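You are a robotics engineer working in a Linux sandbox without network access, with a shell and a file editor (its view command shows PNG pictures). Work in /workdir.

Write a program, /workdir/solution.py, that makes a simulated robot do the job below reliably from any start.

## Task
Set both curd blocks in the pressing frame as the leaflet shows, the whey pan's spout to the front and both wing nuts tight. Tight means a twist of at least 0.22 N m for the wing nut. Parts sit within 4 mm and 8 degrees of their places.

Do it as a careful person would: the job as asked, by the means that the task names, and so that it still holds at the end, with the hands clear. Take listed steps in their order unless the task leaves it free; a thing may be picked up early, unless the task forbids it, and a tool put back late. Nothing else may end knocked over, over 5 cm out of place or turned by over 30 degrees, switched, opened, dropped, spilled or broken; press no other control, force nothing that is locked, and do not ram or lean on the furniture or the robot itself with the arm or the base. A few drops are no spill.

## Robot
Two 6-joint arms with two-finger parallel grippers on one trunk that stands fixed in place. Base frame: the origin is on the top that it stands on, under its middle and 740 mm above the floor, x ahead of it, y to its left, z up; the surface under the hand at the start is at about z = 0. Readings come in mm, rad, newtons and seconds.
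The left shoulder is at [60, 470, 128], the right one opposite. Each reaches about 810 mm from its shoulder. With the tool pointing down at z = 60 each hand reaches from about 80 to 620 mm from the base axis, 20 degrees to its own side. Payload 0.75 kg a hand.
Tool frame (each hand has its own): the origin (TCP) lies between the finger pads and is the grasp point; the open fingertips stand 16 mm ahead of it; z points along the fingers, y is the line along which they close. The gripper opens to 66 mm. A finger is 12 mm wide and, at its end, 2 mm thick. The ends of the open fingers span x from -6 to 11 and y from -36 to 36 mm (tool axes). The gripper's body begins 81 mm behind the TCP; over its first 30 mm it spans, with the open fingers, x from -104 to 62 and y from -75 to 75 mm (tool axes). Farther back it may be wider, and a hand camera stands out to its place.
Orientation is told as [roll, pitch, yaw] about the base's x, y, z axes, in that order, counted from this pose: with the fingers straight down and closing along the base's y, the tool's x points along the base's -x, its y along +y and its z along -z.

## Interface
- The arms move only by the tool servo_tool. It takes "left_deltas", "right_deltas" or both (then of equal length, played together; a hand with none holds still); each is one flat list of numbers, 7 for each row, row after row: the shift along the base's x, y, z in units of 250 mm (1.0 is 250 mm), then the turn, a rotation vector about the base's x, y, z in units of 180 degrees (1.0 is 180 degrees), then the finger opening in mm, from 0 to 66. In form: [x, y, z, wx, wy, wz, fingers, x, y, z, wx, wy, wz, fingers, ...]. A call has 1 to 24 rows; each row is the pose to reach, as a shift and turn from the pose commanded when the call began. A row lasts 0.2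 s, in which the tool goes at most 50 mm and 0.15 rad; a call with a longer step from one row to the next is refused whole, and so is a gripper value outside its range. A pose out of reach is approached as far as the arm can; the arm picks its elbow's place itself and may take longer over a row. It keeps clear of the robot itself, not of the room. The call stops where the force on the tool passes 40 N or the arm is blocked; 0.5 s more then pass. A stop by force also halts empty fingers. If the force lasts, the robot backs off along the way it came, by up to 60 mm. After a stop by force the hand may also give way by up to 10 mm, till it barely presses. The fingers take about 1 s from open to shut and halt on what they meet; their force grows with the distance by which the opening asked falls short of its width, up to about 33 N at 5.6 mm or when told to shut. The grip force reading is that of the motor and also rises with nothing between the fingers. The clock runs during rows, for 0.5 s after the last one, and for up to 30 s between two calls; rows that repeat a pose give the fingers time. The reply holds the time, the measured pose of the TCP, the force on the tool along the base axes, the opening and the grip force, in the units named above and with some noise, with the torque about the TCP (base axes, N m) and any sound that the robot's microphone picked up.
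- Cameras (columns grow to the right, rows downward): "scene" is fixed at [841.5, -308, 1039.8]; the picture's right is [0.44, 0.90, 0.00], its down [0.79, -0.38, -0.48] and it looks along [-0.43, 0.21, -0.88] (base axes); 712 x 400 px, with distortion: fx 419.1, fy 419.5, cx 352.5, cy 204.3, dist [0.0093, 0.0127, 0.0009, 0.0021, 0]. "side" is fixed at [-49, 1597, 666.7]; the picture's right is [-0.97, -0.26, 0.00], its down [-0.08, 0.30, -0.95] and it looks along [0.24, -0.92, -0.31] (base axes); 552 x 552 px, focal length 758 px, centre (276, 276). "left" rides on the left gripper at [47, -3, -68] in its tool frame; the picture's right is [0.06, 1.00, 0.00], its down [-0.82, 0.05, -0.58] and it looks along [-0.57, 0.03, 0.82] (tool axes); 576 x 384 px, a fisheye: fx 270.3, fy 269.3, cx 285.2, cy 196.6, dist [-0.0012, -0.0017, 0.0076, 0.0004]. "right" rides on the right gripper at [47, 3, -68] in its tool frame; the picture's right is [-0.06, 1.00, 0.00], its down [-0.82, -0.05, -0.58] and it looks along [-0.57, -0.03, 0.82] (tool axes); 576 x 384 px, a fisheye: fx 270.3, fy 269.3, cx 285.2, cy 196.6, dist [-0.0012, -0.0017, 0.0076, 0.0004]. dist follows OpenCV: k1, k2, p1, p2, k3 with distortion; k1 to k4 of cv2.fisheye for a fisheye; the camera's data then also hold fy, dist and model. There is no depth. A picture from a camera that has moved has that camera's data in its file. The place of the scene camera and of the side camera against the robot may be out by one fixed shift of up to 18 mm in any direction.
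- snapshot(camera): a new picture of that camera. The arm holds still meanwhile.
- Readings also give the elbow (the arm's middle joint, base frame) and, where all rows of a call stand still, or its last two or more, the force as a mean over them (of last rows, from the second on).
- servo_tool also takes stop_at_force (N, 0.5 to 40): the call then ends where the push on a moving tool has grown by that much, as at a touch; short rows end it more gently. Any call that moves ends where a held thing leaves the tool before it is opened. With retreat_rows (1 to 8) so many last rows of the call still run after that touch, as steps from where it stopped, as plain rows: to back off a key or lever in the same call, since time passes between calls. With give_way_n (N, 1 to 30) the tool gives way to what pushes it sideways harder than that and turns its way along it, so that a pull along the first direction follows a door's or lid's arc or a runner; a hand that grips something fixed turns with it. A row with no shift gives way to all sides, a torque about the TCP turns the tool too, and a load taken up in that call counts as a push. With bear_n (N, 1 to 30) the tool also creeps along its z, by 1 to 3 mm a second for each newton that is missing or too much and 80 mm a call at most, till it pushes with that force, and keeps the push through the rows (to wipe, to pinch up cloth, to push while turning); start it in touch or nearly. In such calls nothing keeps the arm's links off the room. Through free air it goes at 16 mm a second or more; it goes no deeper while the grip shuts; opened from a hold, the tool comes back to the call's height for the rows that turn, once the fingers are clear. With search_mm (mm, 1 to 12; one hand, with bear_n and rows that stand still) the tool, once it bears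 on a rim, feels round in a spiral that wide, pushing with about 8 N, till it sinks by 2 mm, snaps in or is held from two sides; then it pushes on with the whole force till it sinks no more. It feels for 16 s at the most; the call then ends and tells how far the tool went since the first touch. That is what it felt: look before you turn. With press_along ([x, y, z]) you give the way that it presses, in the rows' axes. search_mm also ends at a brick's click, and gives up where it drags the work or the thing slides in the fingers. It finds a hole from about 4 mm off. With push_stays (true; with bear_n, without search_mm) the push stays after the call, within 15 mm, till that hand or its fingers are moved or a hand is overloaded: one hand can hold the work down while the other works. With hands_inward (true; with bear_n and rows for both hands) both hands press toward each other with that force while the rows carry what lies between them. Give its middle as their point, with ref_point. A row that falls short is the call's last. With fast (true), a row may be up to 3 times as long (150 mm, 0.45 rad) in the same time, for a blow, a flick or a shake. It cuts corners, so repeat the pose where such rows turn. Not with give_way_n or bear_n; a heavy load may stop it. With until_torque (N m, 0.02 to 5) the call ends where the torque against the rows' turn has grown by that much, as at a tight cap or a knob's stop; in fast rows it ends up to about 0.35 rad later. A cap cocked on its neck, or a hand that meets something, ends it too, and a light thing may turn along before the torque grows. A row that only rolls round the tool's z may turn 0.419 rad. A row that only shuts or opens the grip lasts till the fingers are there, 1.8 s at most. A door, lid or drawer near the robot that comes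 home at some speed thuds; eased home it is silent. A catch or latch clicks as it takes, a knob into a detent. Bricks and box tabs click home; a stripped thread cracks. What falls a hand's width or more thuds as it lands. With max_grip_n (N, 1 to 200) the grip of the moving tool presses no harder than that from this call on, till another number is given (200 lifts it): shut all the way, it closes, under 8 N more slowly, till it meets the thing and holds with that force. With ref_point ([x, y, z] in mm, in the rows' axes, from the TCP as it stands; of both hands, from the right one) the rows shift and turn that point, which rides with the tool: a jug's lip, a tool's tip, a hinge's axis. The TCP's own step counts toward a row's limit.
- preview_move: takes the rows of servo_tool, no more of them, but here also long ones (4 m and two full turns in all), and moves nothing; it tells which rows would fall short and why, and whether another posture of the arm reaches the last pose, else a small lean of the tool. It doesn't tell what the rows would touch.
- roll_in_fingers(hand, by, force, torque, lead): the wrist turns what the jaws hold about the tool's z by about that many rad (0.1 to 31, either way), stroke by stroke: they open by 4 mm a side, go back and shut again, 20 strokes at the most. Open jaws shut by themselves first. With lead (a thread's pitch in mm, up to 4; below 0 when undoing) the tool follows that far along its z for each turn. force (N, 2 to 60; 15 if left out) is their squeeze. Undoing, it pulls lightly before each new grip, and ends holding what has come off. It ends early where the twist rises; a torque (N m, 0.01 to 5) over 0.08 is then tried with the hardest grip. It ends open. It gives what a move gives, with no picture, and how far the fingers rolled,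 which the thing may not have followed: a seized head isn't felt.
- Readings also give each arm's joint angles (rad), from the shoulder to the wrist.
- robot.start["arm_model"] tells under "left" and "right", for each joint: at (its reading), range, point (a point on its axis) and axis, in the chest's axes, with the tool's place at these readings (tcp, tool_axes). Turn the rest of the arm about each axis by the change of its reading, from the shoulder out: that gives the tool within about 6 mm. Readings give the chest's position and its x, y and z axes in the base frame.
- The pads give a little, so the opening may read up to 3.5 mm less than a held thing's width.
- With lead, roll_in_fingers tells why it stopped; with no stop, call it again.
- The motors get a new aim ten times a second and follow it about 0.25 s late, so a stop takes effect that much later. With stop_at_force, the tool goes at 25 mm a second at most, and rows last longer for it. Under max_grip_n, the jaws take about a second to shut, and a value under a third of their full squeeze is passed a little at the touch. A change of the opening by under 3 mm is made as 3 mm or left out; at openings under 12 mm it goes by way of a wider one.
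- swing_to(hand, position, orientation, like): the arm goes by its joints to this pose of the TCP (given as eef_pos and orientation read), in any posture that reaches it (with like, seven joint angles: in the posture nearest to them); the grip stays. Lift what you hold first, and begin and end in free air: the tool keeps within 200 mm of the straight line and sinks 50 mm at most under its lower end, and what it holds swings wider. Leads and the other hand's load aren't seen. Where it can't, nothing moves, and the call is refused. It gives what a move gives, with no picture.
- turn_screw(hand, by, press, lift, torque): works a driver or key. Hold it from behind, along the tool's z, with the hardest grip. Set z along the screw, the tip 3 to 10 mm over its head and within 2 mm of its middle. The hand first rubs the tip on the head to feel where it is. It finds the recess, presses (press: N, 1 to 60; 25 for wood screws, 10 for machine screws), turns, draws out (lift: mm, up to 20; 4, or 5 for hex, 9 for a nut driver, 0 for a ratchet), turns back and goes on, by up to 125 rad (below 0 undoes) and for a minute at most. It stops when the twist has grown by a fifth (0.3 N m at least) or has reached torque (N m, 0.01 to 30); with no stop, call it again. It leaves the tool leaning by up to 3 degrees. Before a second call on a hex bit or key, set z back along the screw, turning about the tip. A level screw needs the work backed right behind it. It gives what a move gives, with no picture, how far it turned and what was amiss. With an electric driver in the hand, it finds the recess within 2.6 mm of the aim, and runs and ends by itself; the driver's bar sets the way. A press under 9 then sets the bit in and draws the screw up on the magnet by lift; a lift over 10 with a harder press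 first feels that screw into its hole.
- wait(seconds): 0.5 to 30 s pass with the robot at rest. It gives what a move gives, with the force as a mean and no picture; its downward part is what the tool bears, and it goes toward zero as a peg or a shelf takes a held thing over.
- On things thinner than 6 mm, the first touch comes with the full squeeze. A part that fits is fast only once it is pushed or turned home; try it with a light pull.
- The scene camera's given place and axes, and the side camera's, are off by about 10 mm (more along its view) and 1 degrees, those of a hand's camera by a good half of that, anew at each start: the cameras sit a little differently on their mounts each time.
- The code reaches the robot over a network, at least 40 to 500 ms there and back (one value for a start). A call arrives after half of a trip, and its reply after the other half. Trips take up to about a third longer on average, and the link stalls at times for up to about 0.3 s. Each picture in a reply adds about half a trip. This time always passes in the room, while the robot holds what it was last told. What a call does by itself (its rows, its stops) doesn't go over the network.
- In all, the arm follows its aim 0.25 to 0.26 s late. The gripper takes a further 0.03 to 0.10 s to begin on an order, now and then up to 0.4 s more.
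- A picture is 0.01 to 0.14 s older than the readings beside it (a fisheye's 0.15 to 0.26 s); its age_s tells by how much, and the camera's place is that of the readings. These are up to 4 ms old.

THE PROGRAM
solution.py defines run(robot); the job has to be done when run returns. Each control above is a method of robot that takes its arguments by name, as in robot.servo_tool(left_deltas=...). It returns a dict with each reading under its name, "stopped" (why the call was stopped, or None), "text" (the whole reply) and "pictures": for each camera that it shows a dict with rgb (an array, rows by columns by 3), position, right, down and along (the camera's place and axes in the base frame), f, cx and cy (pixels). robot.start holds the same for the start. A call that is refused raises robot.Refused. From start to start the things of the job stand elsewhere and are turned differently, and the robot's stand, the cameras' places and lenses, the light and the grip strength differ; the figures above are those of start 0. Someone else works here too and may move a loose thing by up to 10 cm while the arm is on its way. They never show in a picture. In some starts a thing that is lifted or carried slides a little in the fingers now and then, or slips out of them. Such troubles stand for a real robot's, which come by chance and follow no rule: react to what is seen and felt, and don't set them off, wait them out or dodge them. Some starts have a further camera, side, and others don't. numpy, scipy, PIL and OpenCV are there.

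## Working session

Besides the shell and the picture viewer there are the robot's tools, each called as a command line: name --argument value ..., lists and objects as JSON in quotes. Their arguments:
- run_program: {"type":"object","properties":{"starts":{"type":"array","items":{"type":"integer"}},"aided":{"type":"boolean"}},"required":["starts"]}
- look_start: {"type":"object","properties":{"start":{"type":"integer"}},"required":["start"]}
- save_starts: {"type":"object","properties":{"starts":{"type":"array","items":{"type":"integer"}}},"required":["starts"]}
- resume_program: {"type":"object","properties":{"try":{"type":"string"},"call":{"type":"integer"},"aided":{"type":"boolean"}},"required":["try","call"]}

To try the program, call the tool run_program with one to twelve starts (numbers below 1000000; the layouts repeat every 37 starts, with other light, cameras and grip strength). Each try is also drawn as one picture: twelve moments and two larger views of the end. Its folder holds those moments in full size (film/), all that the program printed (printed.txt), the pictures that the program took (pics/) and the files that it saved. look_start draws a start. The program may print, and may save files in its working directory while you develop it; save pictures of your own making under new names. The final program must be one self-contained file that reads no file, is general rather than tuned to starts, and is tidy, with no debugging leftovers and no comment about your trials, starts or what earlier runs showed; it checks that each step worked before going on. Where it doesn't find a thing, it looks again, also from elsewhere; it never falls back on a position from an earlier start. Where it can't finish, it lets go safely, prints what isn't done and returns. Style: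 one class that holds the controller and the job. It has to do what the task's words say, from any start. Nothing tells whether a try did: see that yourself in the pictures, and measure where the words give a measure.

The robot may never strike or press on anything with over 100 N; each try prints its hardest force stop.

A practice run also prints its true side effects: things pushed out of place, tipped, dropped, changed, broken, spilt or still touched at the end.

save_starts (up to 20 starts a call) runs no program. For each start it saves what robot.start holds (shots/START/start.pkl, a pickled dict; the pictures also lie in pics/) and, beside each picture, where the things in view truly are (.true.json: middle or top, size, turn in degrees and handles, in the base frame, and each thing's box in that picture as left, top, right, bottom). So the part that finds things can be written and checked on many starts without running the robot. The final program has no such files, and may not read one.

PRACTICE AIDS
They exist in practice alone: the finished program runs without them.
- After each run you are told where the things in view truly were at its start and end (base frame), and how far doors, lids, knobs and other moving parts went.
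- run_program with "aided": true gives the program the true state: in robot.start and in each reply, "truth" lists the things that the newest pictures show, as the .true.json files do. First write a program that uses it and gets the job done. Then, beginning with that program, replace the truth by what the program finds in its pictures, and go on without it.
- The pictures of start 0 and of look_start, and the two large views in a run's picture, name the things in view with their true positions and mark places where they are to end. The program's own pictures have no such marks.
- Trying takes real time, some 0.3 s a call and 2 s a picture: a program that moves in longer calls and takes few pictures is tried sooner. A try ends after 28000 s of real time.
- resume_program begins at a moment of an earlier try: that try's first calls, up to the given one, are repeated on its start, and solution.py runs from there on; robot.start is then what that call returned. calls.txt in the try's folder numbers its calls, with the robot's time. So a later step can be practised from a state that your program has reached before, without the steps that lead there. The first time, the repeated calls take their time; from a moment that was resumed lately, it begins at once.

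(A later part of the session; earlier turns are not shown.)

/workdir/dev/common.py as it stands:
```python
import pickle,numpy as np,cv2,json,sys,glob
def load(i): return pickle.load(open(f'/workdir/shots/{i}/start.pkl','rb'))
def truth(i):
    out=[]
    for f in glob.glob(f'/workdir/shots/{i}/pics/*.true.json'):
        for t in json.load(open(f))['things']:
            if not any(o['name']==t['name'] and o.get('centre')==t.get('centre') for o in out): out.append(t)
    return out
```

View /workdir/tmp/lay0.png

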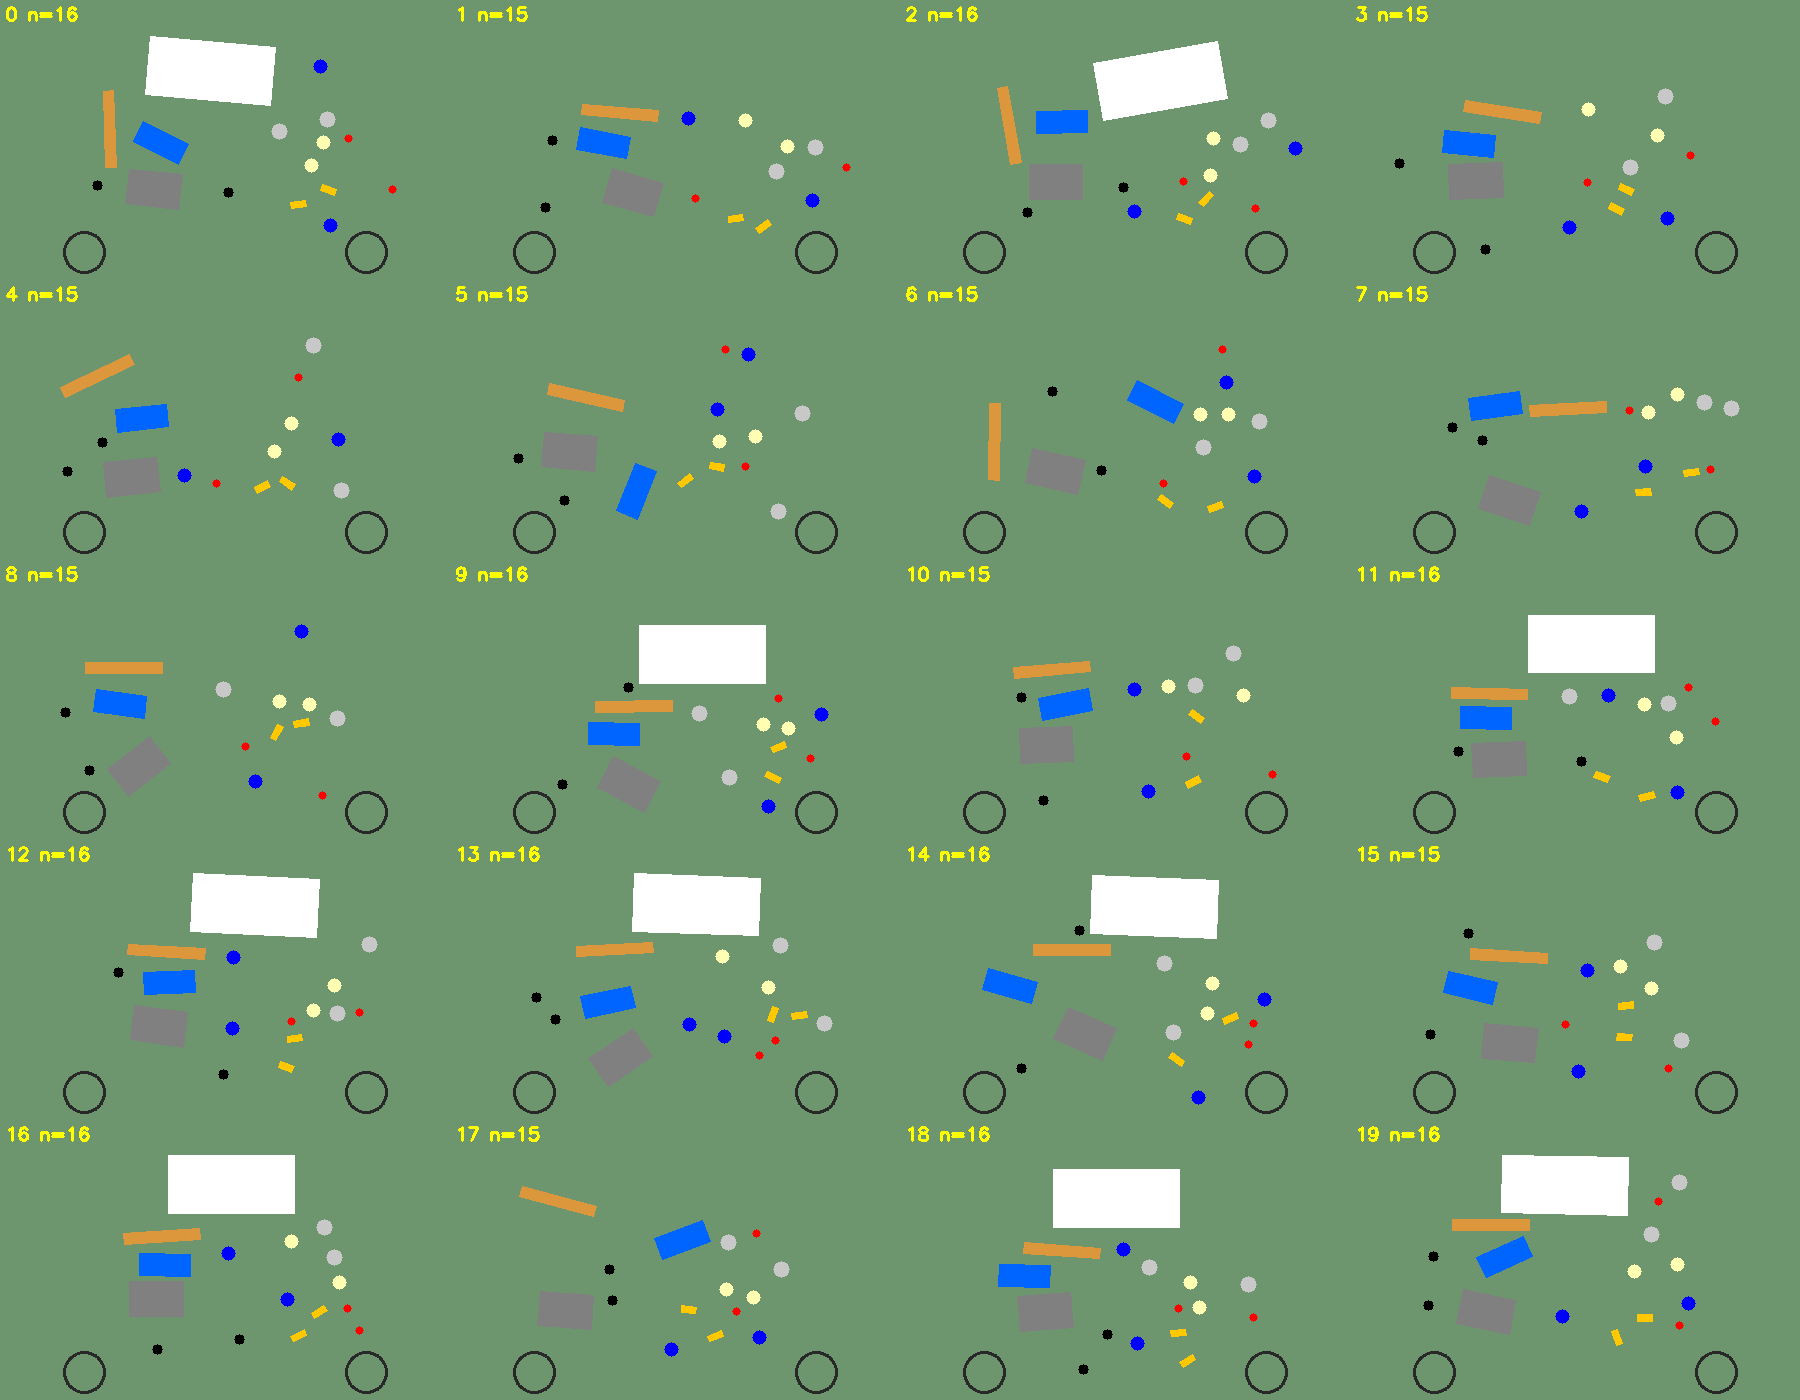

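View /workdir/tmp/lay20.png

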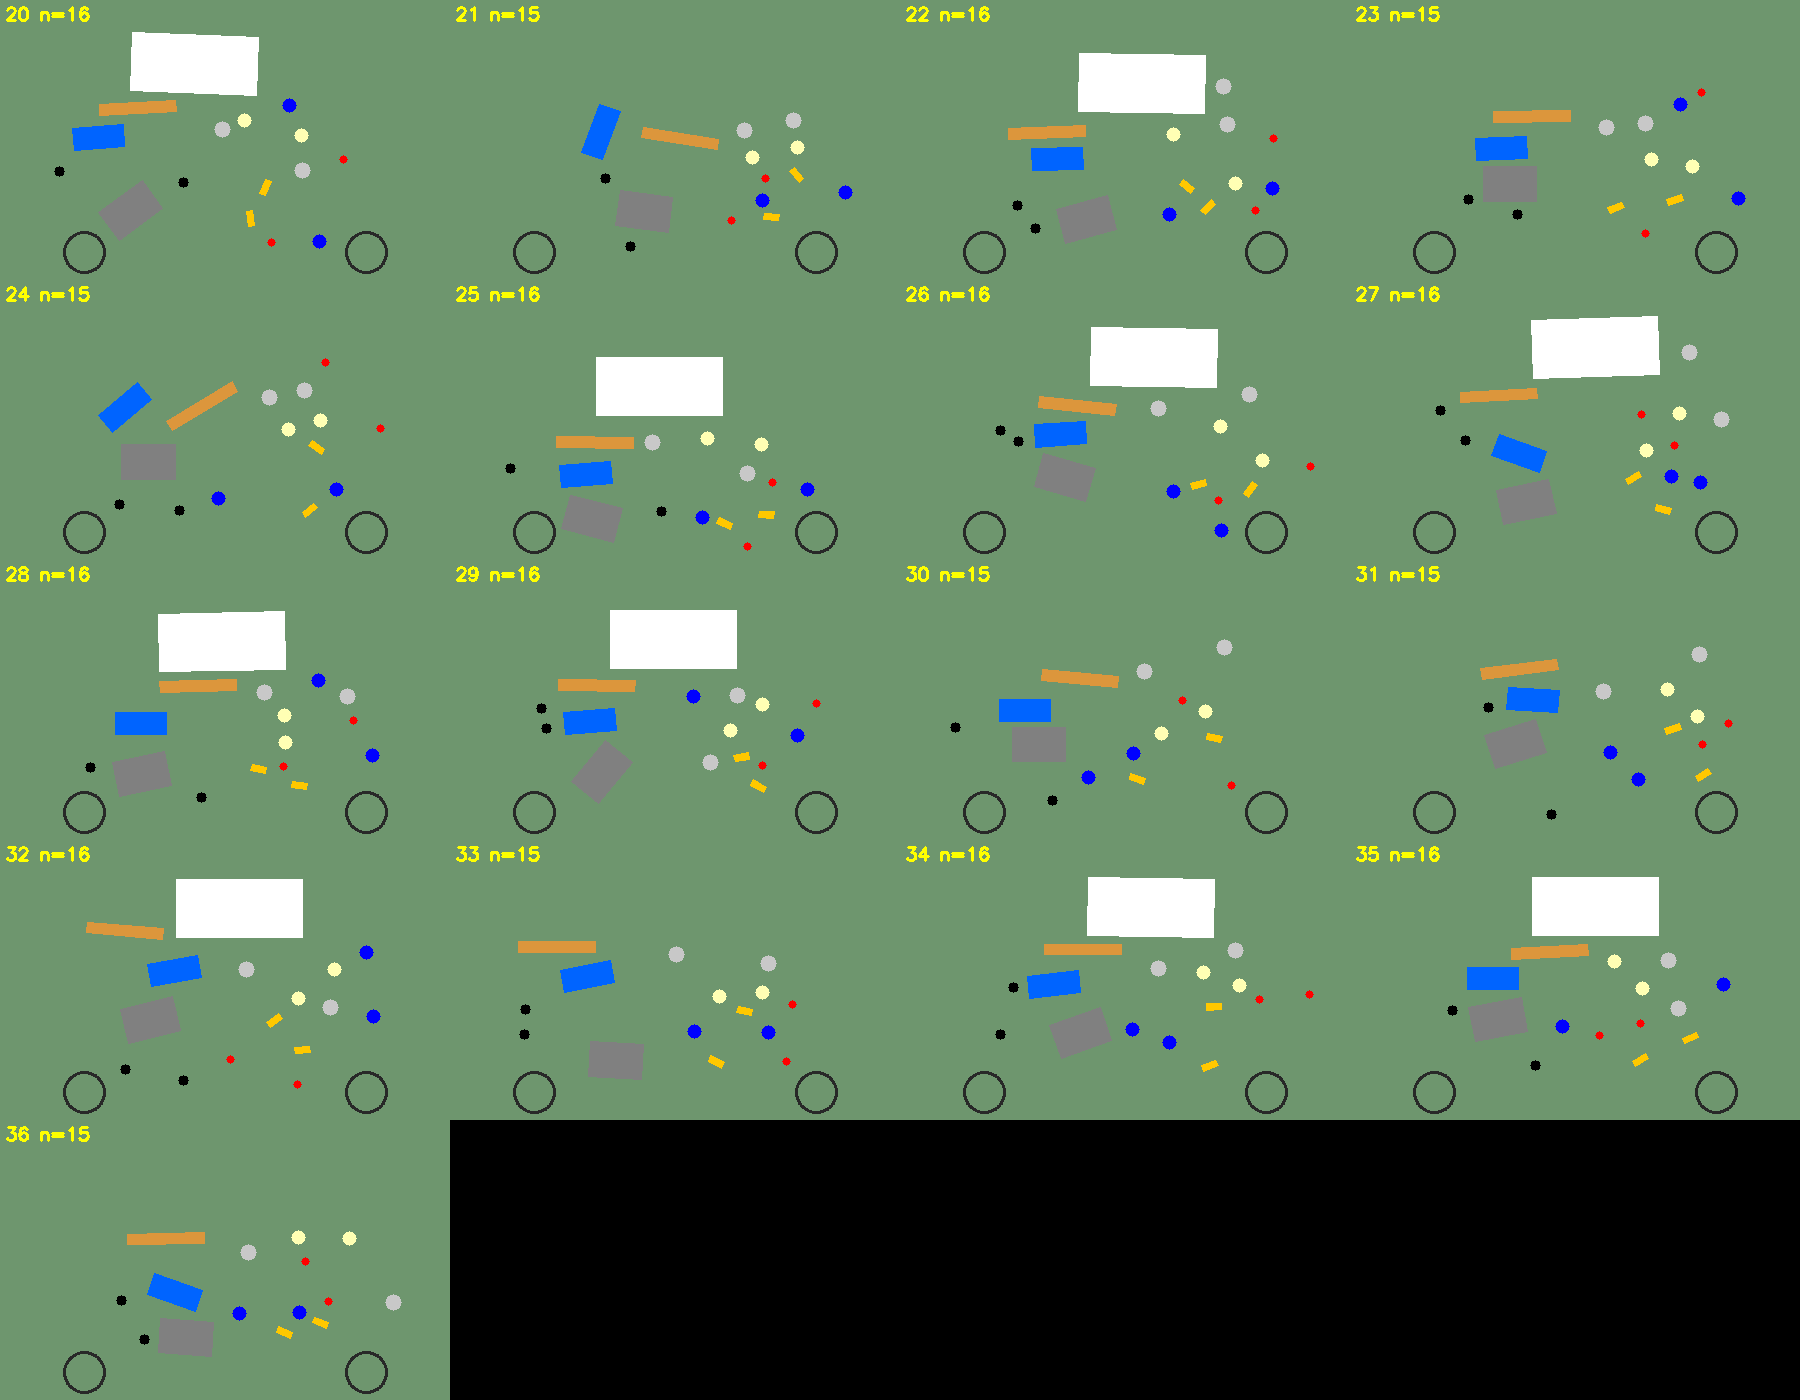

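```bash
cd /workdir; cat > dev/base.py <<'E'
import numpy as np, cv2, pickle, json, time
from scipy.spatial.transform import Rotation as Rot
R0=np.diag([-1.,1.,-1.])
def ori2R(o): return Rot.from_euler('xyz',o).as_matrix()@R0
def rz(a): return Rot.from_euler('z',a).as_matrix()
def ry(a): return Rot.from_euler('y',a).as_matrix()
def rx(a): return Rot.from_euler('x',a).as_matrix()
class B:
    def __init__(s,robot):
        s.r=robot; s.last=robot.start; s.cmd={}; s.g={}; s.log=[]
        for h in('left','right'):
            s.cmd[h]=(np.array(s.last[h+'_eef_pos'],float),ori2R(s.last[h+'_orientation'])); s.g[h]=66
    def pose(s,h): return np.array(s.last[h+'_eef_pos'],float),ori2R(s.last[h+'_orientation'])
    def go(s,h,p,R=None,g=None,step=40,hold=0,**kw):
        p0,Rr=s.cmd[h]; p=np.array(p,float); R=Rr if R is None else R
        if g is not None: s.g[h]=g
        w=Rot.from_matrix(R@Rr.T).as_rotvec(); d=p-p0
        n=max(1,int(np.ceil(max(np.linalg.norm(d)/step,np.linalg.norm(w)/0.14))))
        if n+hold>24:
            s.go(h,p0+d/2,Rot.from_rotvec(w/2).as_matrix()@Rr,step=step,**kw); return s.go(h,p,R,step=step,hold=hold,**kw)
        rows=[]
        for i in list(range(1,n+1))+[n]*hold: rows+=list(d*i/n/250)+list(w*i/n/np.pi)+[s.g[h]]
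        s.last=s.r.servo_tool(**{h+'_deltas':[float(x) for x in rows]},**kw)
        s.cmd[h]=(p,R)
        if s.last['stopped']: print('STOP',s.last['stopped'])
        return s.last
    def snap(s,c):
        r=s.r.snapshot(camera=c); return r
E
cat > dev/ex1.py <<'E'
def run(robot):
    b=B(robot)
    print(robot.start.keys())
    b.go('right',[300,-400,330])
    print(b.last['text'],b.last.keys(),b.last['pictures'].keys())
    # look at leaflet
    for (p,pitch) in [([400,60,300],-0.35),([470,170,260],-0.35),([470,60,260],-0.35),([470,-60,260],-0.35),([450,170,190],-0.3),([450,60,220],-0.1),([450,-60,220],-0.1)]:
        b.go('left',p,ry(pitch)@R0,hold=2)
        r=b.snap('left')
        print(p,b.pose('left')[0],b.last['left_orientation'])
    print(r['text'],r.keys())
E
cat dev/base.py dev/ex1.py > solution.py
```

```text
(no output)
```

run_program --starts '[0]' --aided true

```text
start 0: the program ran to its end; ended at 14 s after 15 calls; force stops 0; side effects: none; picture: runs/004_start0/film.png
truly, at the start (base frame, mm): whey pan middle [269.0, 236.0, 9.0], turned -96.0 degrees; mould guide middle [424.0, 214.0, 15.0], turned 63.0 degrees; baby mould middle [462.0, -181.0, 33.0], turned 122.0 degrees; curd block middle [348.0, -289.0, 23.0], turned -72.0 degrees; mould follower middle [678.0, -317.0, 18.0], turned -125.0 degrees; press spring middle [270.0, -559.0, 20.0], turned 52.0 degrees; spring pad middle [258.0, -12.0, 9.0], turned 103.0 degrees; baby mould middle [503.0, -342.0, 33.0], turned -9.0 degrees; curd block middle [425.0, -328.0, 23.0], turned -92.0 degrees; mould follower middle [150.0, -351.0, 18.0], turned 15.0 degrees; press spring middle [439.0, -410.0, 20.0], turned 47.0 degrees; spring pad middle [281.0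, 426.0, 9.0], turned -151.0 degrees; pressing bar middle [469.0, 384.0, 9.0], turned 2.0 degrees; wing nut middle [218.0, -244.0, 13.0], turned -81.0 degrees; wing nut middle [266.0, -344.0, 13.0], turned -109.0 degrees; leaflet middle [664.0, 49.0, 133.0], turned -95.0 degrees
truly, at the end (base frame, mm): whey pan middle [269.0, 236.0, 9.0], turned -96.0 degrees; mould guide middle [424.0, 214.0, 15.0], turned 63.0 degrees; baby mould middle [462.0, -181.0, 33.0], turned 122.0 degrees; curd block middle [348.0, -289.0, 23.0], turned -72.0 degrees; mould follower middle [678.0, -317.0, 18.0], turned -125.0 degrees; press spring middle [270.0, -559.0, 20.0], turned 52.0 degrees; spring pad middle [258.0, -12.0, 9.0], turned 103.0 degrees; baby mould middle [503.0, -342.0, 33.0], turned -9.0 degrees; curd block middle [425.0, -328.0, 23.0], turned -92.0 degrees; mould follower middle [150.0, -351.0, 18.0], turned 15.0 degrees; press spring middle [439.0, -410.0, 20.0], turned 47.0 degrees; spring pad middle [281.0, 426.0, 9.0], turned -151.0 degrees; pressing bar middle [469.0, 384.0, 9.0], turned 2.0 degrees; wing nut middle [218.0, -244.0, 13.0], turned -81.0 degrees; wing nut middle [266.0, -344.0, 13.0], turned -109.0 degrees; leaflet middle [664.0, 49.0, 133.0], turned -95.0 degrees
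dict_keys(['stopped', 'text', 'clock', 'left_eef_pos', 'left_orientation', 'left_wrist_force', 'left_torque', 'left_grip_width', 'left_grasp_force', 'left_joint angles', 'left_elbow', 'right_eef_pos', 'right_orientation', 'right_wrist_force', 'right_torque', 'right_grip_width', 'right_grasp_force', 'right_joint angles', 'right_elbow', 'chest position', 'chest axes', 'truth', 'pictures', 'arm_model'])
clock: 2.0
left_eef_pos: [279.5, 79.4, 288.8]
left_orientation: [0.011, 0.005, 0.0]
left_wrist_force: [-1.3, 1.4, -3.0]
left_torque: [-0.1, -0.03, -0.01]
left_grip_width: 66.0
left_grasp_force: 0.0
left_joint angles: [1.059, 0.393, 0.0, 0.819, 0.0, 1.943, 1.058]
left_elbow: [143.2, 322.0, 383.0]
right_eef_pos: [304.4, -396.5, 331.5]
right_orientation: [-0.002, 0.014, -0.004]
right_wrist_force: [4.8, 1.5, 2.8]
right_torque: [0.0, -0.14, -0.03]
right_grip_width: 66.0
right_grasp_force: 0.2
right_joint angles: [0.29, -0.279, 0.0, 1.515, 0.003, 1.92, 0.293]
right_elbow: [35.8, -477.0, 432.9]
right joints allow a turn about the tool's z of: [2.618, -3.316]
chest position: [-0.1, 0.1, 127.8]
chest axes: [[1.0, 0.0, 0.0], [0.0, 1.0, 0.0], [0.0, 0.0, 1.0]] dict_keys(['stopped', 'text', 'clock', 'left_eef_pos', 'left_orientation', 'left_wrist_force', 'left_torque', 'left_grip_width', 'left_grasp_force', 'left_joint angles', 'left_elbow', 'right_eef_pos', 'right_orientation', 'right_wrist_force', 'right_torque', 'right_grip_width', 'right_grasp_force', 'right_joint angles', 'right_elbow', "right joints allow a turn about the tool's z of", 'chest position', 'chest axes', 'truth', 'pictures']) dict_keys([])
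[400, 60, 300] [387.2  62.1 301.8] [-0.011, -0.32, -0.005]
[470, 170, 260] [461.7 171.4 244.8] [0.009, -0.297, -0.007]
[470, 60, 260] [458.5  79.1 258.9] [-0.011, -0.318, 0.002]
[470, -60, 260] [458.   78.3 258.8] [-0.01, -0.319, 0.0]
[450, 170, 190] [437.8 306.7 180.6] [-0.003, -0.25, -0.002]
[450, 60, 220] [435.3 201.4 218.2] [-0.009, -0.073, -0.002]
[450, -60, 220] [435.4  80.  217.4] [-0.009, -0.07, -0.002]
taken dict_keys(['stopped', 'text', 'taken', 'truth', 'pictures'])
```

```bash
cd /workdir; ls runs/004_start0 runs/004_start0/pics runs/004_start0/film; cat runs/004_start0/calls.txt | cut -c1-200; python3 -c "
import cv2,glob,numpy as np
fs=sorted(glob.glob('runs/004_start0/pics/*left.png'))[1:]
ims=[cv2.imread(f)[::-1,::-1] for f in fs]
while len(ims)<9: ims.append(ims[0]*0)
cv2.imwrite('tmp/a.png',np.vstack([np.hstack(ims[r*3:r*3+3]) for r in range(3)]))
"
```

```text
runs/004_start0:
calls.txt
film
film.png
pics
printed.txt
solution.py

runs/004_start0/film:
00_0s.png
01_0s.png
02_5s.png
03_5s.png
04_5s.png
05_5s.png
06_11s.png
07_11s.png
08_11s.png
09_11s.png
10_14s.png
11_14s.png

runs/004_start0/pics:
000_left.json
000_left.png
000_right.json
000_right.png
000_scene.json
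000_scene.png
000_side.json
000_side.png
003_left.json
003_left.png
006_left.json
006_left.png
008_left.json
008_left.png
010_left.json
010_left.png
013_left.json
013_left.png
015_left.json
015_left.png
017_left.json
017_left.png
1 2.0 s servo_tool
2 3.4 s servo_tool
3 3.5 s snapshot
4 5.4 s servo_tool
5 5.5 s snapshot
6 6.9 s servo_tool
7 6.9 s snapshot
8 7.8 s servo_tool
9 7.8 s snapshot
10 10.6 s servo_tool
11 10.6 s snapshot
12 12.2 s servo_tool
13 12.3 s snapshot
14 14.0 s servo_tool
15 14.1 s snapshot
```

View /workdir/tmp/a.png

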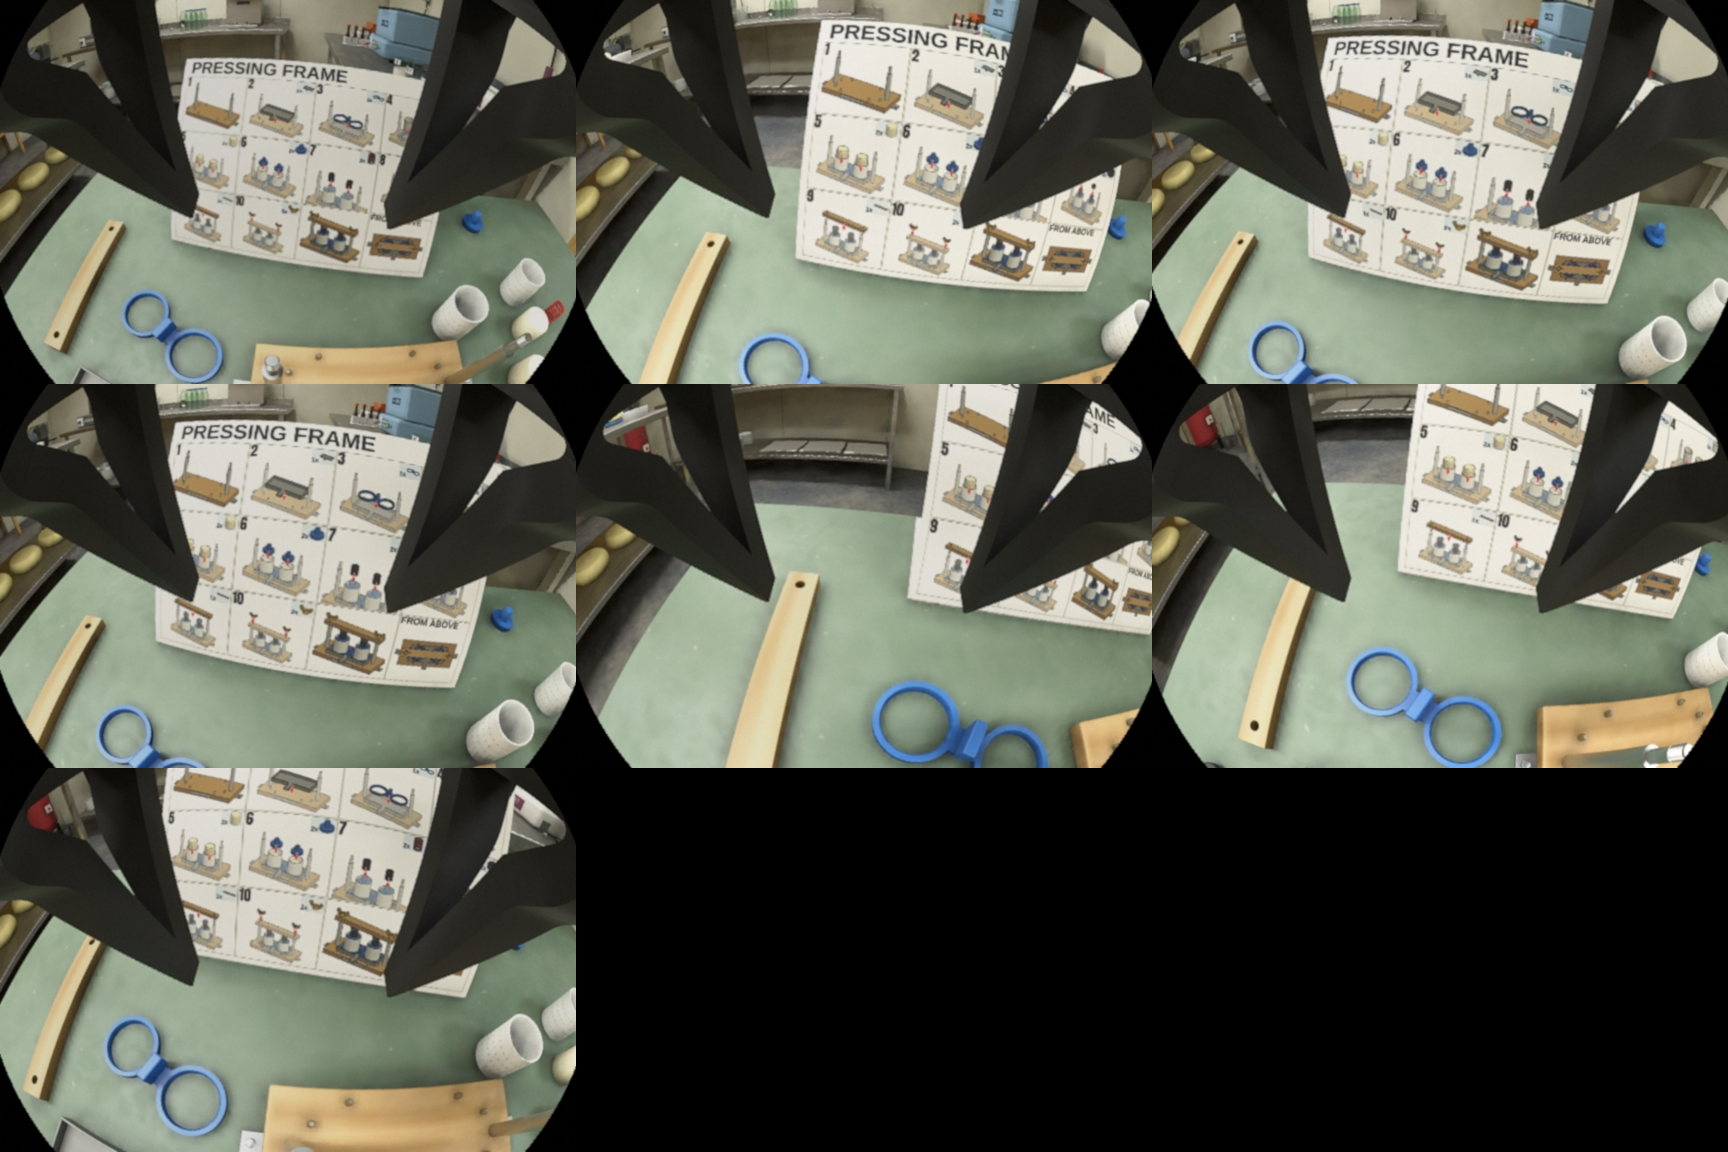

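```bash
cd /workdir/dev; cat > kin0.py <<'E'
from common import *
from scipy.spatial.transform import Rotation as Rot
np.set_printoptions(precision=3,suppress=True,linewidth=150)
def zero(m):
    pts=np.array(m['point'],float);ax=np.array(m['axis'],float);tcp=np.array(m['tcp'],float);T=np.array(m['tool_axes'],float).T
    for j in range(7):
        if np.linalg.norm(ax[j])<.5: continue
        R=Rot.from_rotvec(-ax[j]/np.linalg.norm(ax[j])*m['at'][j]).as_matrix()
        for k in range(j+1,7):
            pts[k]=pts[j]+R@(pts[k]-pts[j]);ax[k]=R@ax[k]
        tcp=pts[j]+R@(tcp-pts[j]);T=R@T
    return pts,ax,tcp,T
for i in (0,1,5):
  for h in('left','right'):
    m=load(i)['arm_model'][h]
    p,a,t,T=zero(m)
    print(i,h);print(np.hstack([p,a]));print(t,T.ravel())
E
python3 kin0.py
```

```text
0 left
[[ 60.    470.    -48.      0.      0.     -1.   ]
 [ 60.    470.      0.      0.      1.      0.   ]
 [ 60.    470.      0.      0.      0.      0.   ]
 [119.563 470.003 300.089   0.      1.      0.   ]
 [119.637 470.061 500.006  -0.     -0.     -1.   ]
 [119.588 470.022 600.017   0.      1.     -0.   ]
 [119.541 470.027 704.724   0.     -0.     -1.   ]]
[119.482 469.99  799.73 ] [ 1.     0.001 -0.001 -0.001  1.     0.     0.001 -0.     1.   ]
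0 right
[[  60.    -470.     -48.       0.       0.       1.   ]
 [  60.    -470.       0.      -0.       1.       0.   ]
 [  60.    -470.       0.       0.       0.       0.   ]
 [ 119.553 -469.942  299.995   -0.       1.      -0.   ]
 [ 119.477 -469.983  499.979    0.      -0.       1.   ]
 [ 119.498 -469.972  599.996   -0.       1.       0.   ]
 [ 119.531 -469.992  704.801    0.      -0.       1.   ]]
[ 119.405 -470.002  799.805] [ 1.    -0.001 -0.001  0.001  1.    -0.     0.001  0.     1.   ]
1 left
[[ 60.    470.    -48.      0.      0.     -1.   ]
 [ 60.    470.      0.      0.      1.      0.   ]
 [ 60.    470.      0.      0.      0.      0.   ]
 [119.505 470.008 300.063   0.      1.      0.   ]
 [119.518 469.962 500.06    0.      0.     -1.   ]
 [119.488 470.014 600.132   0.      1.      0.   ]
 [119.577 469.988 704.839   0.      0.     -1.   ]]
[119.417 469.927 799.843] [ 1.     0.001 -0.001 -0.001  1.    -0.     0.001  0.     1.   ]
1 right
[[  60.    -470.     -48.       0.       0.       1.   ]
 [  60.    -470.      -0.      -0.       1.       0.   ]
 [  60.    -470.      -0.       0.       0.       0.   ]
 [ 119.571 -470.021  299.996   -0.       1.       0.   ]
 [ 119.548 -469.962  499.947    0.      -0.       1.   ]
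 [ 119.489 -470.033  599.939   -0.       1.      -0.   ]
 [ 119.475 -469.947  704.741   -0.       0.       1.   ]]
[ 119.329 -469.978  799.742] [ 1.    -0.001 -0.001  0.001  1.     0.     0.001 -0.     1.   ]
5 left
[[ 60.    470.    -48.      0.      0.     -1.   ]
 [ 60.    470.      0.      0.      1.      0.   ]
 [ 60.    470.      0.      0.      0.      0.   ]
 [119.575 470.06  300.078   0.      1.      0.   ]
 [119.638 469.998 500.083  -0.     -0.     -1.   ]
 [119.611 470.    600.063  -0.      1.      0.   ]
 [119.638 470.012 704.868  -0.      0.     -1.   ]]
[119.58  470.018 799.872] [ 1.     0.001 -0.001 -0.001  1.    -0.     0.001  0.     1.   ]
5 right
[[  60.    -470.     -48.       0.       0.       1.   ]
 [  60.    -470.       0.      -0.       1.       0.   ]
 [  60.    -470.       0.       0.       0.       0.   ]
 [ 119.57  -470.05   300.067   -0.       1.      -0.   ]
 [ 119.639 -470.023  500.081    0.       0.       1.   ]
 [ 119.658 -470.009  600.041    0.       1.      -0.   ]
 [ 119.628 -469.976  704.743    0.       0.       1.   ]]
[ 119.565 -469.938  799.745] [ 1.    -0.001 -0.001  0.001  1.     0.     0.001 -0.     1.   ]
```

```bash
cd /workdir; cat > dev/base.py <<'E'
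import numpy as np, cv2, pickle, json, time
from scipy.spatial.transform import Rotation as Rot
np.set_printoptions(precision=3,suppress=True,linewidth=170)
R0=np.diag([-1.,1.,-1.])
def ori2R(o): return Rot.from_euler('xyz',o).as_matrix()@R0
def rz(a): c,s=np.cos(a),np.sin(a); return np.array([[c,-s,0],[s,c,0],[0,0,1.]])
def ry(a): c,s=np.cos(a),np.sin(a); return np.array([[c,0,s],[0,1.,0],[-s,0,c]])
def rx(a): c,s=np.cos(a),np.sin(a); return np.array([[1.,0,0],[0,c,-s],[0,s,c]])
SH={'left':np.array([60.,470,128]),'right':np.array([60.,-470,128])}
def ik(h,p,R):
    w=np.array(p)-199.8*R[:,2]-SH[h]
    phi=np.arctan2(w[1],w[0]); r=np.hypot(w[0],w[1]); L1=np.hypot(59.55,300); L2=300; d=np.hypot(r,w[2]); o=np.arctan2(59.55,300)
    c=(d*d-L1*L1-L2*L2)/(2*L1*L2)
    if abs(c)>1: return None
    e=np.arccos(c); a=np.arctan2(r,w[2])-np.arctan2(L2*np.sin(e),L1+L2*np.cos(e))
    q1=a-o; q3=e+o
    M=(rz(phi)@ry(q1+q3)).T@R
    q5=np.arccos(np.clip(M[2,2],-1,1)); q4=np.arctan2(M[1,2],M[0,2]); q6=np.arctan2(M[2,1],-M[2,0])
    return np.array([phi,q1,q3,q4,q5,q6])
def ok(q): return q is not None and -1.8<q[1]<1.2 and 0.35<q[2]<3.08 and q[4]<2.17 and abs(q[5])<3.0
def azim(h,p): return np.arctan2(p[1]-SH[h][1],p[0]-SH[h][0])
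class B:
    def __init__(s,robot):
        s.r=robot; s.last=robot.start; s.cmd={}; s.g={}; s.log=[]; s.shots=[]
        for h in('left','right'):
            s.cmd[h]=(np.array(s.last[h+'_eef_pos'],float),ori2R(s.last[h+'_orientation'])); s.g[h]=66
    def pose(s,h): return np.array(s.last[h+'_eef_pos'],float),ori2R(s.last[h+'_orientation'])
    def go(s,h,p,R=None,g=None,step=40,hold=0,**kw):
        p0,Rr=s.cmd[h]; p=np.array(p,float); R=Rr if R is None else R
        if not ok(ik(h,p,R)): print('unreachable',p,ik(h,p,R)); return None
        if g is not None: s.g[h]=g
        w=Rot.from_matrix(R@Rr.T).as_rotvec(); d=p-p0
        n=max(1,int(np.ceil(max(np.linalg.norm(d)/step,np.linalg.norm(w)/0.14))))
        if n+hold>24:
            s.go(h,p0+d/2,Rot.from_rotvec(w/2).as_matrix()@Rr,step=step,**kw); return s.go(h,p,R,step=step,hold=hold,**kw)
        rows=[]
        for i in list(range(1,n+1))+[n]*hold: rows+=list(d*i/n/250)+list(w*i/n/np.pi)+[s.g[h]]
        s.last=s.r.servo_tool(**{h+'_deltas':[float(x) for x in rows]},**kw)
        s.cmd[h]=(p,R)
        s.log.append(dict(h=h,cmd=(p,R),rep={k:v for k,v in s.last.items() if k!='pictures'}))
        if s.last['stopped']: print('STOP',s.last['stopped'])
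        extra=[l for l in s.last['text'].split('\n') if not l.startswith(('left_','right_','chest','clock','left joints allow','right joints allow'))]
        if extra: print(extra)
        return s.last
    def snap(s,c,tag=''):
        r=s.r.snapshot(camera=c)
        s.shots.append(dict(cam=c,tag=tag,pic=r['pictures'][c],truth=r.get('truth'),cmd=dict(s.cmd),rep={k:v for k,v in s.last.items() if k!='pictures'}))
        return r
    def save(s): pickle.dump(dict(shots=s.shots,log=s.log),open('data.pkl','wb'))
E
cat > dev/ex1.py <<'E'
def run(robot):
    b=B(robot)
    b.go('left',[300,400,300])
    a=np.radians(-5); u=np.array([-np.sin(a),np.cos(a),0]); f=np.array([np.cos(a),np.sin(a),0])
    o=np.array([664,49,0.])-96*f; up=f*0.454+np.array([0,0,0.891]); n=-f*0.891+np.array([0,0,0.454])
    for h,cols in (('right',[-157,-52,52]),('left',[157,52])):
      for c in cols:
        for r in (215,130,45):
            t=o+u*c+up*r
            ph=0.6*azim(h,t)
            R=rz(ph)@ry(-0.45)@R0
            al=R@np.array([-0.57,0,0.82])
            cam=t-al*140
            p=cam-R@np.array([47,0,-68])
            if b.go(h,p,R,hold=2): b.snap(h)
      b.go(h,[350,-150 if h=='right' else 150,280],rz(ph)@R0)
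      b.go(h,[300,-400 if h=='right' else 400,300],R0)
    b.save()
E
cat dev/base.py dev/ex1.py > solution.py
```

```text
(no output)
```

run_program --starts '[0]'

```text
start 0: the program ran to its end; ended at 27 s after 21 calls; force stops 0; side effects: none; picture: runs/005_start0/film.png
truly, at the start (base frame, mm): whey pan middle [269.0, 236.0, 9.0], turned -96.0 degrees; mould guide middle [424.0, 214.0, 15.0], turned 63.0 degrees; baby mould middle [462.0, -181.0, 33.0], turned 122.0 degrees; curd block middle [348.0, -289.0, 23.0], turned -72.0 degrees; mould follower middle [678.0, -317.0, 18.0], turned -125.0 degrees; press spring middle [270.0, -559.0, 20.0], turned 52.0 degrees; spring pad middle [258.0, -12.0, 9.0], turned 103.0 degrees; baby mould middle [503.0, -342.0, 33.0], turned -9.0 degrees; curd block middle [425.0, -328.0, 23.0], turned -92.0 degrees; mould follower middle [150.0, -351.0, 18.0], turned 15.0 degrees; press spring middle [439.0, -410.0, 20.0], turned 47.0 degrees; spring pad middle [281.0, 426.0, 9.0], turned -151.0 degrees; pressing bar middle [469.0, 384.0, 9.0], turned 2.0 degrees; wing nut middle [218.0, -244.0, 13.0], turned -81.0 degrees; wing nut middle [266.0, -344.0, 13.0], turned -109.0 degrees; leaflet middle [664.0, 49.0, 133.0], turned -95.0 degrees
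truly, at the end (base frame, mm): whey pan middle [269.0, 236.0, 9.0], turned -96.0 degrees; mould guide middle [424.0, 214.0, 15.0], turned 63.0 degrees; baby mould middle [462.0, -181.0, 33.0], turned 122.0 degrees; curd block middle [348.0, -289.0, 23.0], turned -72.0 degrees; mould follower middle [678.0, -317.0, 18.0], turned -125.0 degrees; press spring middle [270.0, -559.0, 20.0], turned 52.0 degrees; spring pad middle [258.0, -12.0, 9.0], turned 103.0 degrees; baby mould middle [503.0, -342.0, 33.0], turned -9.0 degrees; curd block middle [425.0, -328.0, 23.0], turned -92.0 degrees; mould follower middle [150.0, -351.0, 18.0], turned 15.0 degrees; press spring middle [439.0, -410.0, 20.0], turned 47.0 degrees; spring pad middle [281.0, 426.0, 9.0], turned -151.0 degrees; pressing bar middle [469.0, 384.0, 9.0], turned 2.0 degrees; wing nut middle [218.0, -244.0, 13.0], turned -81.0 degrees; wing nut middle [266.0, -344.0, 13.0], turned -109.0 degrees
unreachable [ 604.716 -123.694  219.439] None
unreachable [615.048 -22.203 219.439] None
unreachable [577.03  -19.824 143.704] None
unreachable [625.238  78.908 219.439] None
unreachable [587.267  81.321 143.704] None
unreachable [549.349  83.686  67.969] None
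unreachable [622.882 116.668 219.439] None
```

```bash
cd /workdir; cat > dev/tile.py <<'E'
import cv2,glob,numpy as np,sys
# tile.py out cols scale flip files...
out,cols,sc,flip=sys.argv[1],int(sys.argv[2]),float(sys.argv[3]),int(sys.argv[4]); fs=sys.argv[5:]
ims=[]
for f in fs:
    im=cv2.imread(f)
    if flip: im=im[::-1,::-1]
    im=cv2.resize(im,None,fx=sc,fy=sc,interpolation=cv2.INTER_CUBIC if sc>1 else cv2.INTER_AREA)
    if ims and im.shape!=ims[0].shape: im=cv2.resize(im,ims[0].shape[1::-1])
    cv2.putText(im,f.split('/')[-1][:-4],(3,14),0,0.5,(0,255,255),1); ims.append(im)
while len(ims)%cols: ims.append(ims[0]*0)
cv2.imwrite(out,np.vstack([np.hstack(ims[r:r+cols]) for r in range(0,len(ims),cols)]))
E
ls runs/005_start0/ runs/005_start0/pics; python3 dev/tile.py tmp/a.png 3 1.1 1 $(ls runs/005_start0/pics/*.png | grep -v 000_)
```

```text
runs/005_start0/:
calls.txt
data.pkl
film
film.png
pics
printed.txt
solution.py

runs/005_start0/pics:
000_left.json
000_left.png
000_right.json
000_right.png
000_scene.json
000_scene.png
000_side.json
000_side.png
003_right.json
003_right.png
006_right.json
006_right.png
008_right.json
008_right.png
013_left.json
013_left.png
016_left.json
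016_left.png
018_left.json
018_left.png
021_left.json
021_left.png
023_left.json
023_left.png
```

View /workdir/tmp/a.png

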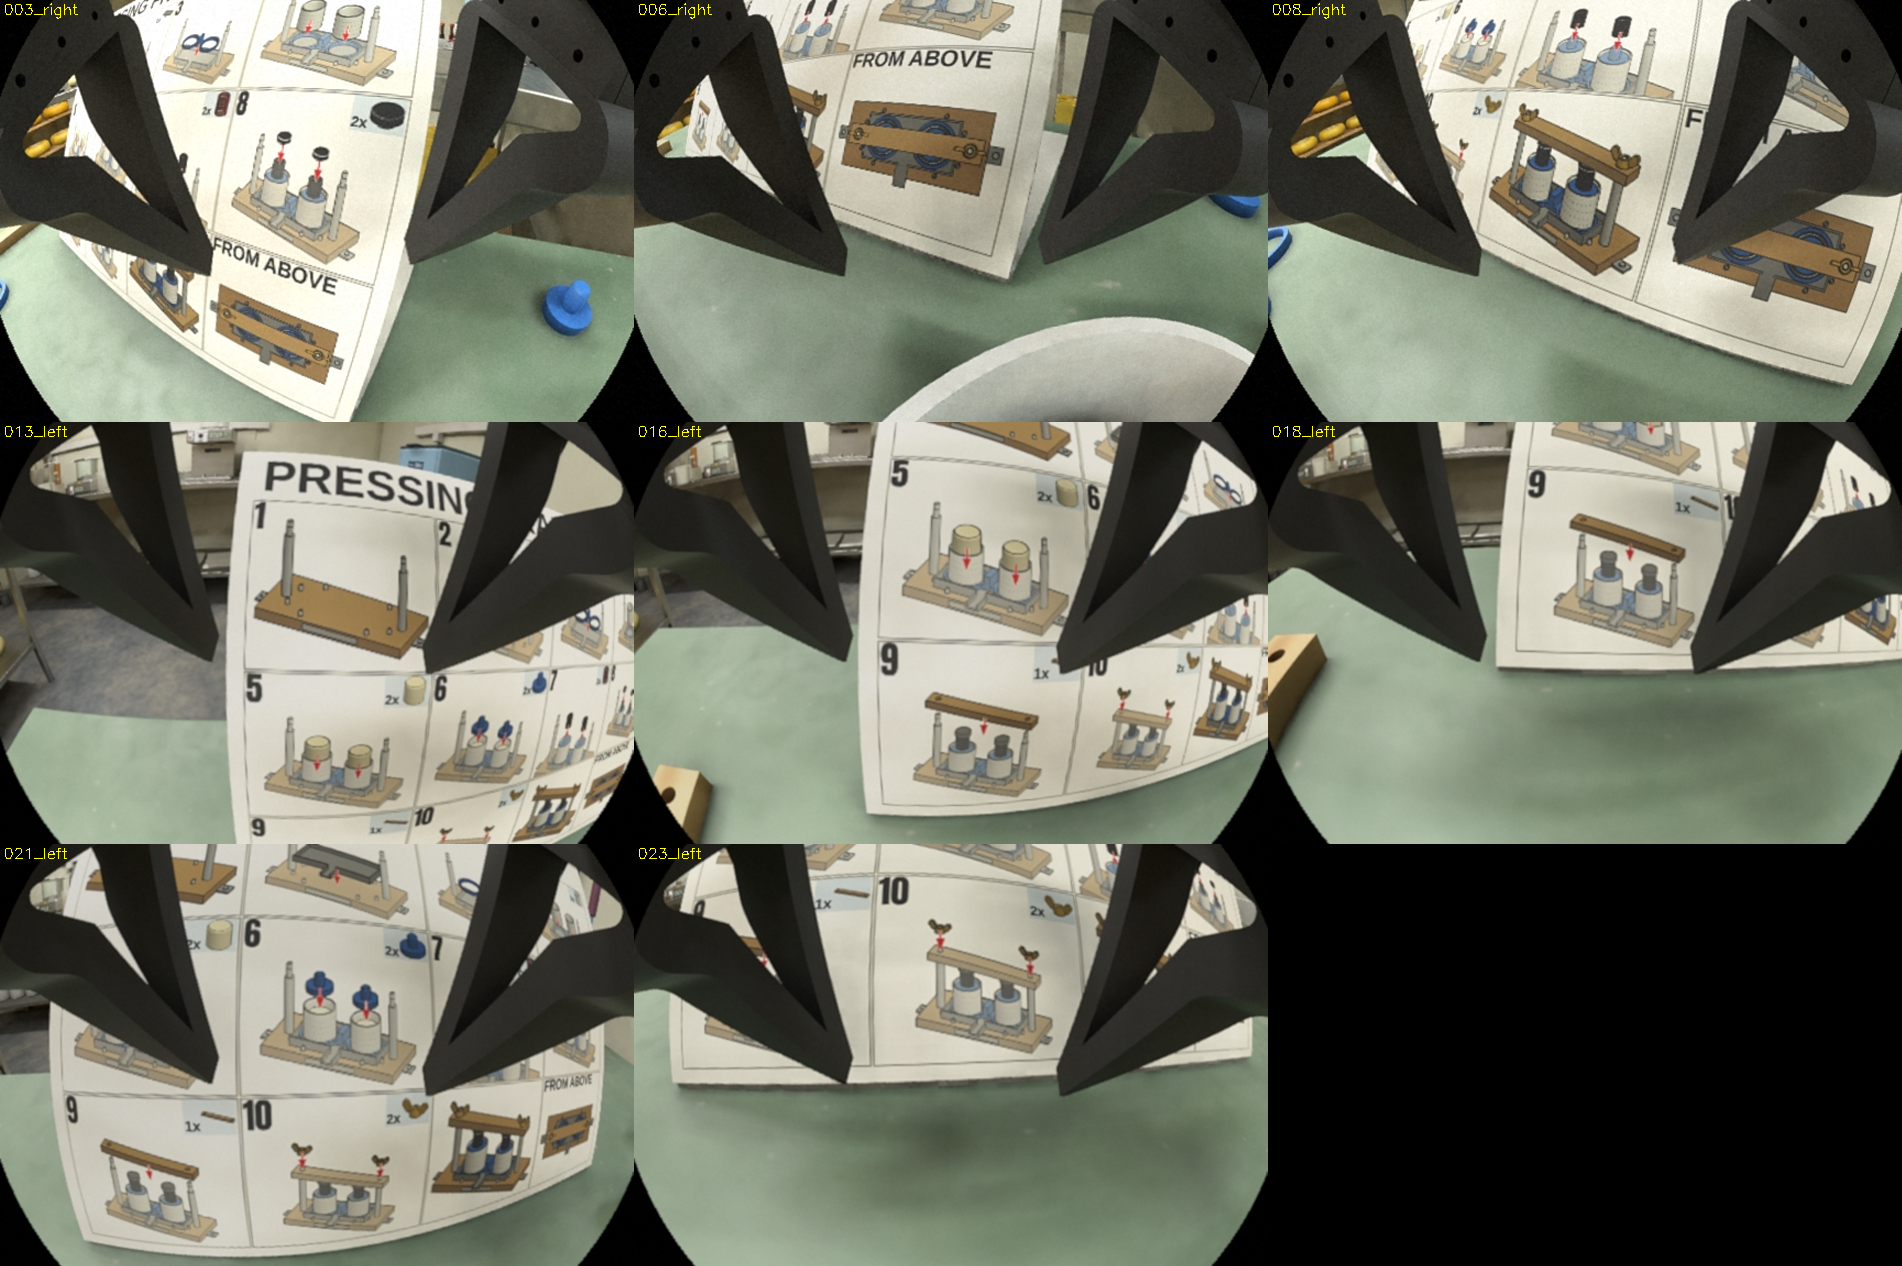

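```bash
cd /workdir; python3 -c "
import cv2,numpy as np
d='runs/005_start0/pics/'
def c(f,x,y,w=190,h=190):
    im=cv2.imread(d+f)[::-1,::-1]; return cv2.resize(im[y:y+h,x:x+w],(570,570),interpolation=cv2.INTER_CUBIC)
cv2.imwrite('tmp/a.png',np.vstack([np.hstack([c('003_right.png',190,70),c('006_right.png',170,30),c('008_right.png',180,80)]),np.hstack([c('013_left.png',215,60),c('003_right.png',140,0,130,130),c('021_left.png',215,0)])]))
"
cat > dev/ex1.py <<'E'
def look(b,h,t,dist,ph,pitch,tag='',ray=(-0.42,0,0.907)):
    R=rz(ph)@ry(pitch)@R0
    al=R@np.array(ray)
    cam=np.array(t,float)-al*dist
    p=cam-R@np.array([47,0,-68])
    if b.go(h,p,R,hold=2): b.snap(h,tag)
def run(robot):
    b=B(robot)
    b.go('left',[300,400,300])
    h='right'
    for t,n in [([462,-181,40],'mould'),([348,-289,30],'curd'),([218,-244,10],'nut'),([150,-351,20],'foll'),([270,-559,20],'spring'),([258,-12,10],'pad')]:
        a=azim(h,t)
        for dph,pitch,dist in((0,0.35,150),(0,-0.35,150)):
            if n=='mould': dist=170
            if n=='foll' and pitch<0: dph=0; pitch=-0.1
            look(b,h,t,dist,a+dph,pitch,n)
        b.go(h,b.cmd[h][0]+[0,0,60])
    b.go(h,[300,-200,250],rz(0.5)@R0)
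    look(b,h,[360,0,20],300,0.3,0.0,'base')
    look(b,h,[360,0,20],300,0.6,-0.3,'base')
    look(b,h,[370,-110,130],130,0.3,-0.5,'stud')
    look(b,h,[370,-110,130],130,0.3,-0.9,'stud')
    b.go(h,[300,-200,250],rz(0.5)@R0)
    b.go(h,[300,-400,250],R0)
    h='left'
    for t,n in [([269,236,10],'pan'),([424,214,10],'guide'),([469,384,10],'bar')]:
        a=azim(h,t)
        for dph,pitch,dist in((-a,0.2,200),(0,-0.35,200)):
            look(b,h,t,dist,a+dph,pitch,n)
    b.save()
E
cat dev/base.py dev/ex1.py > solution.py
```

```text
(no output)
```

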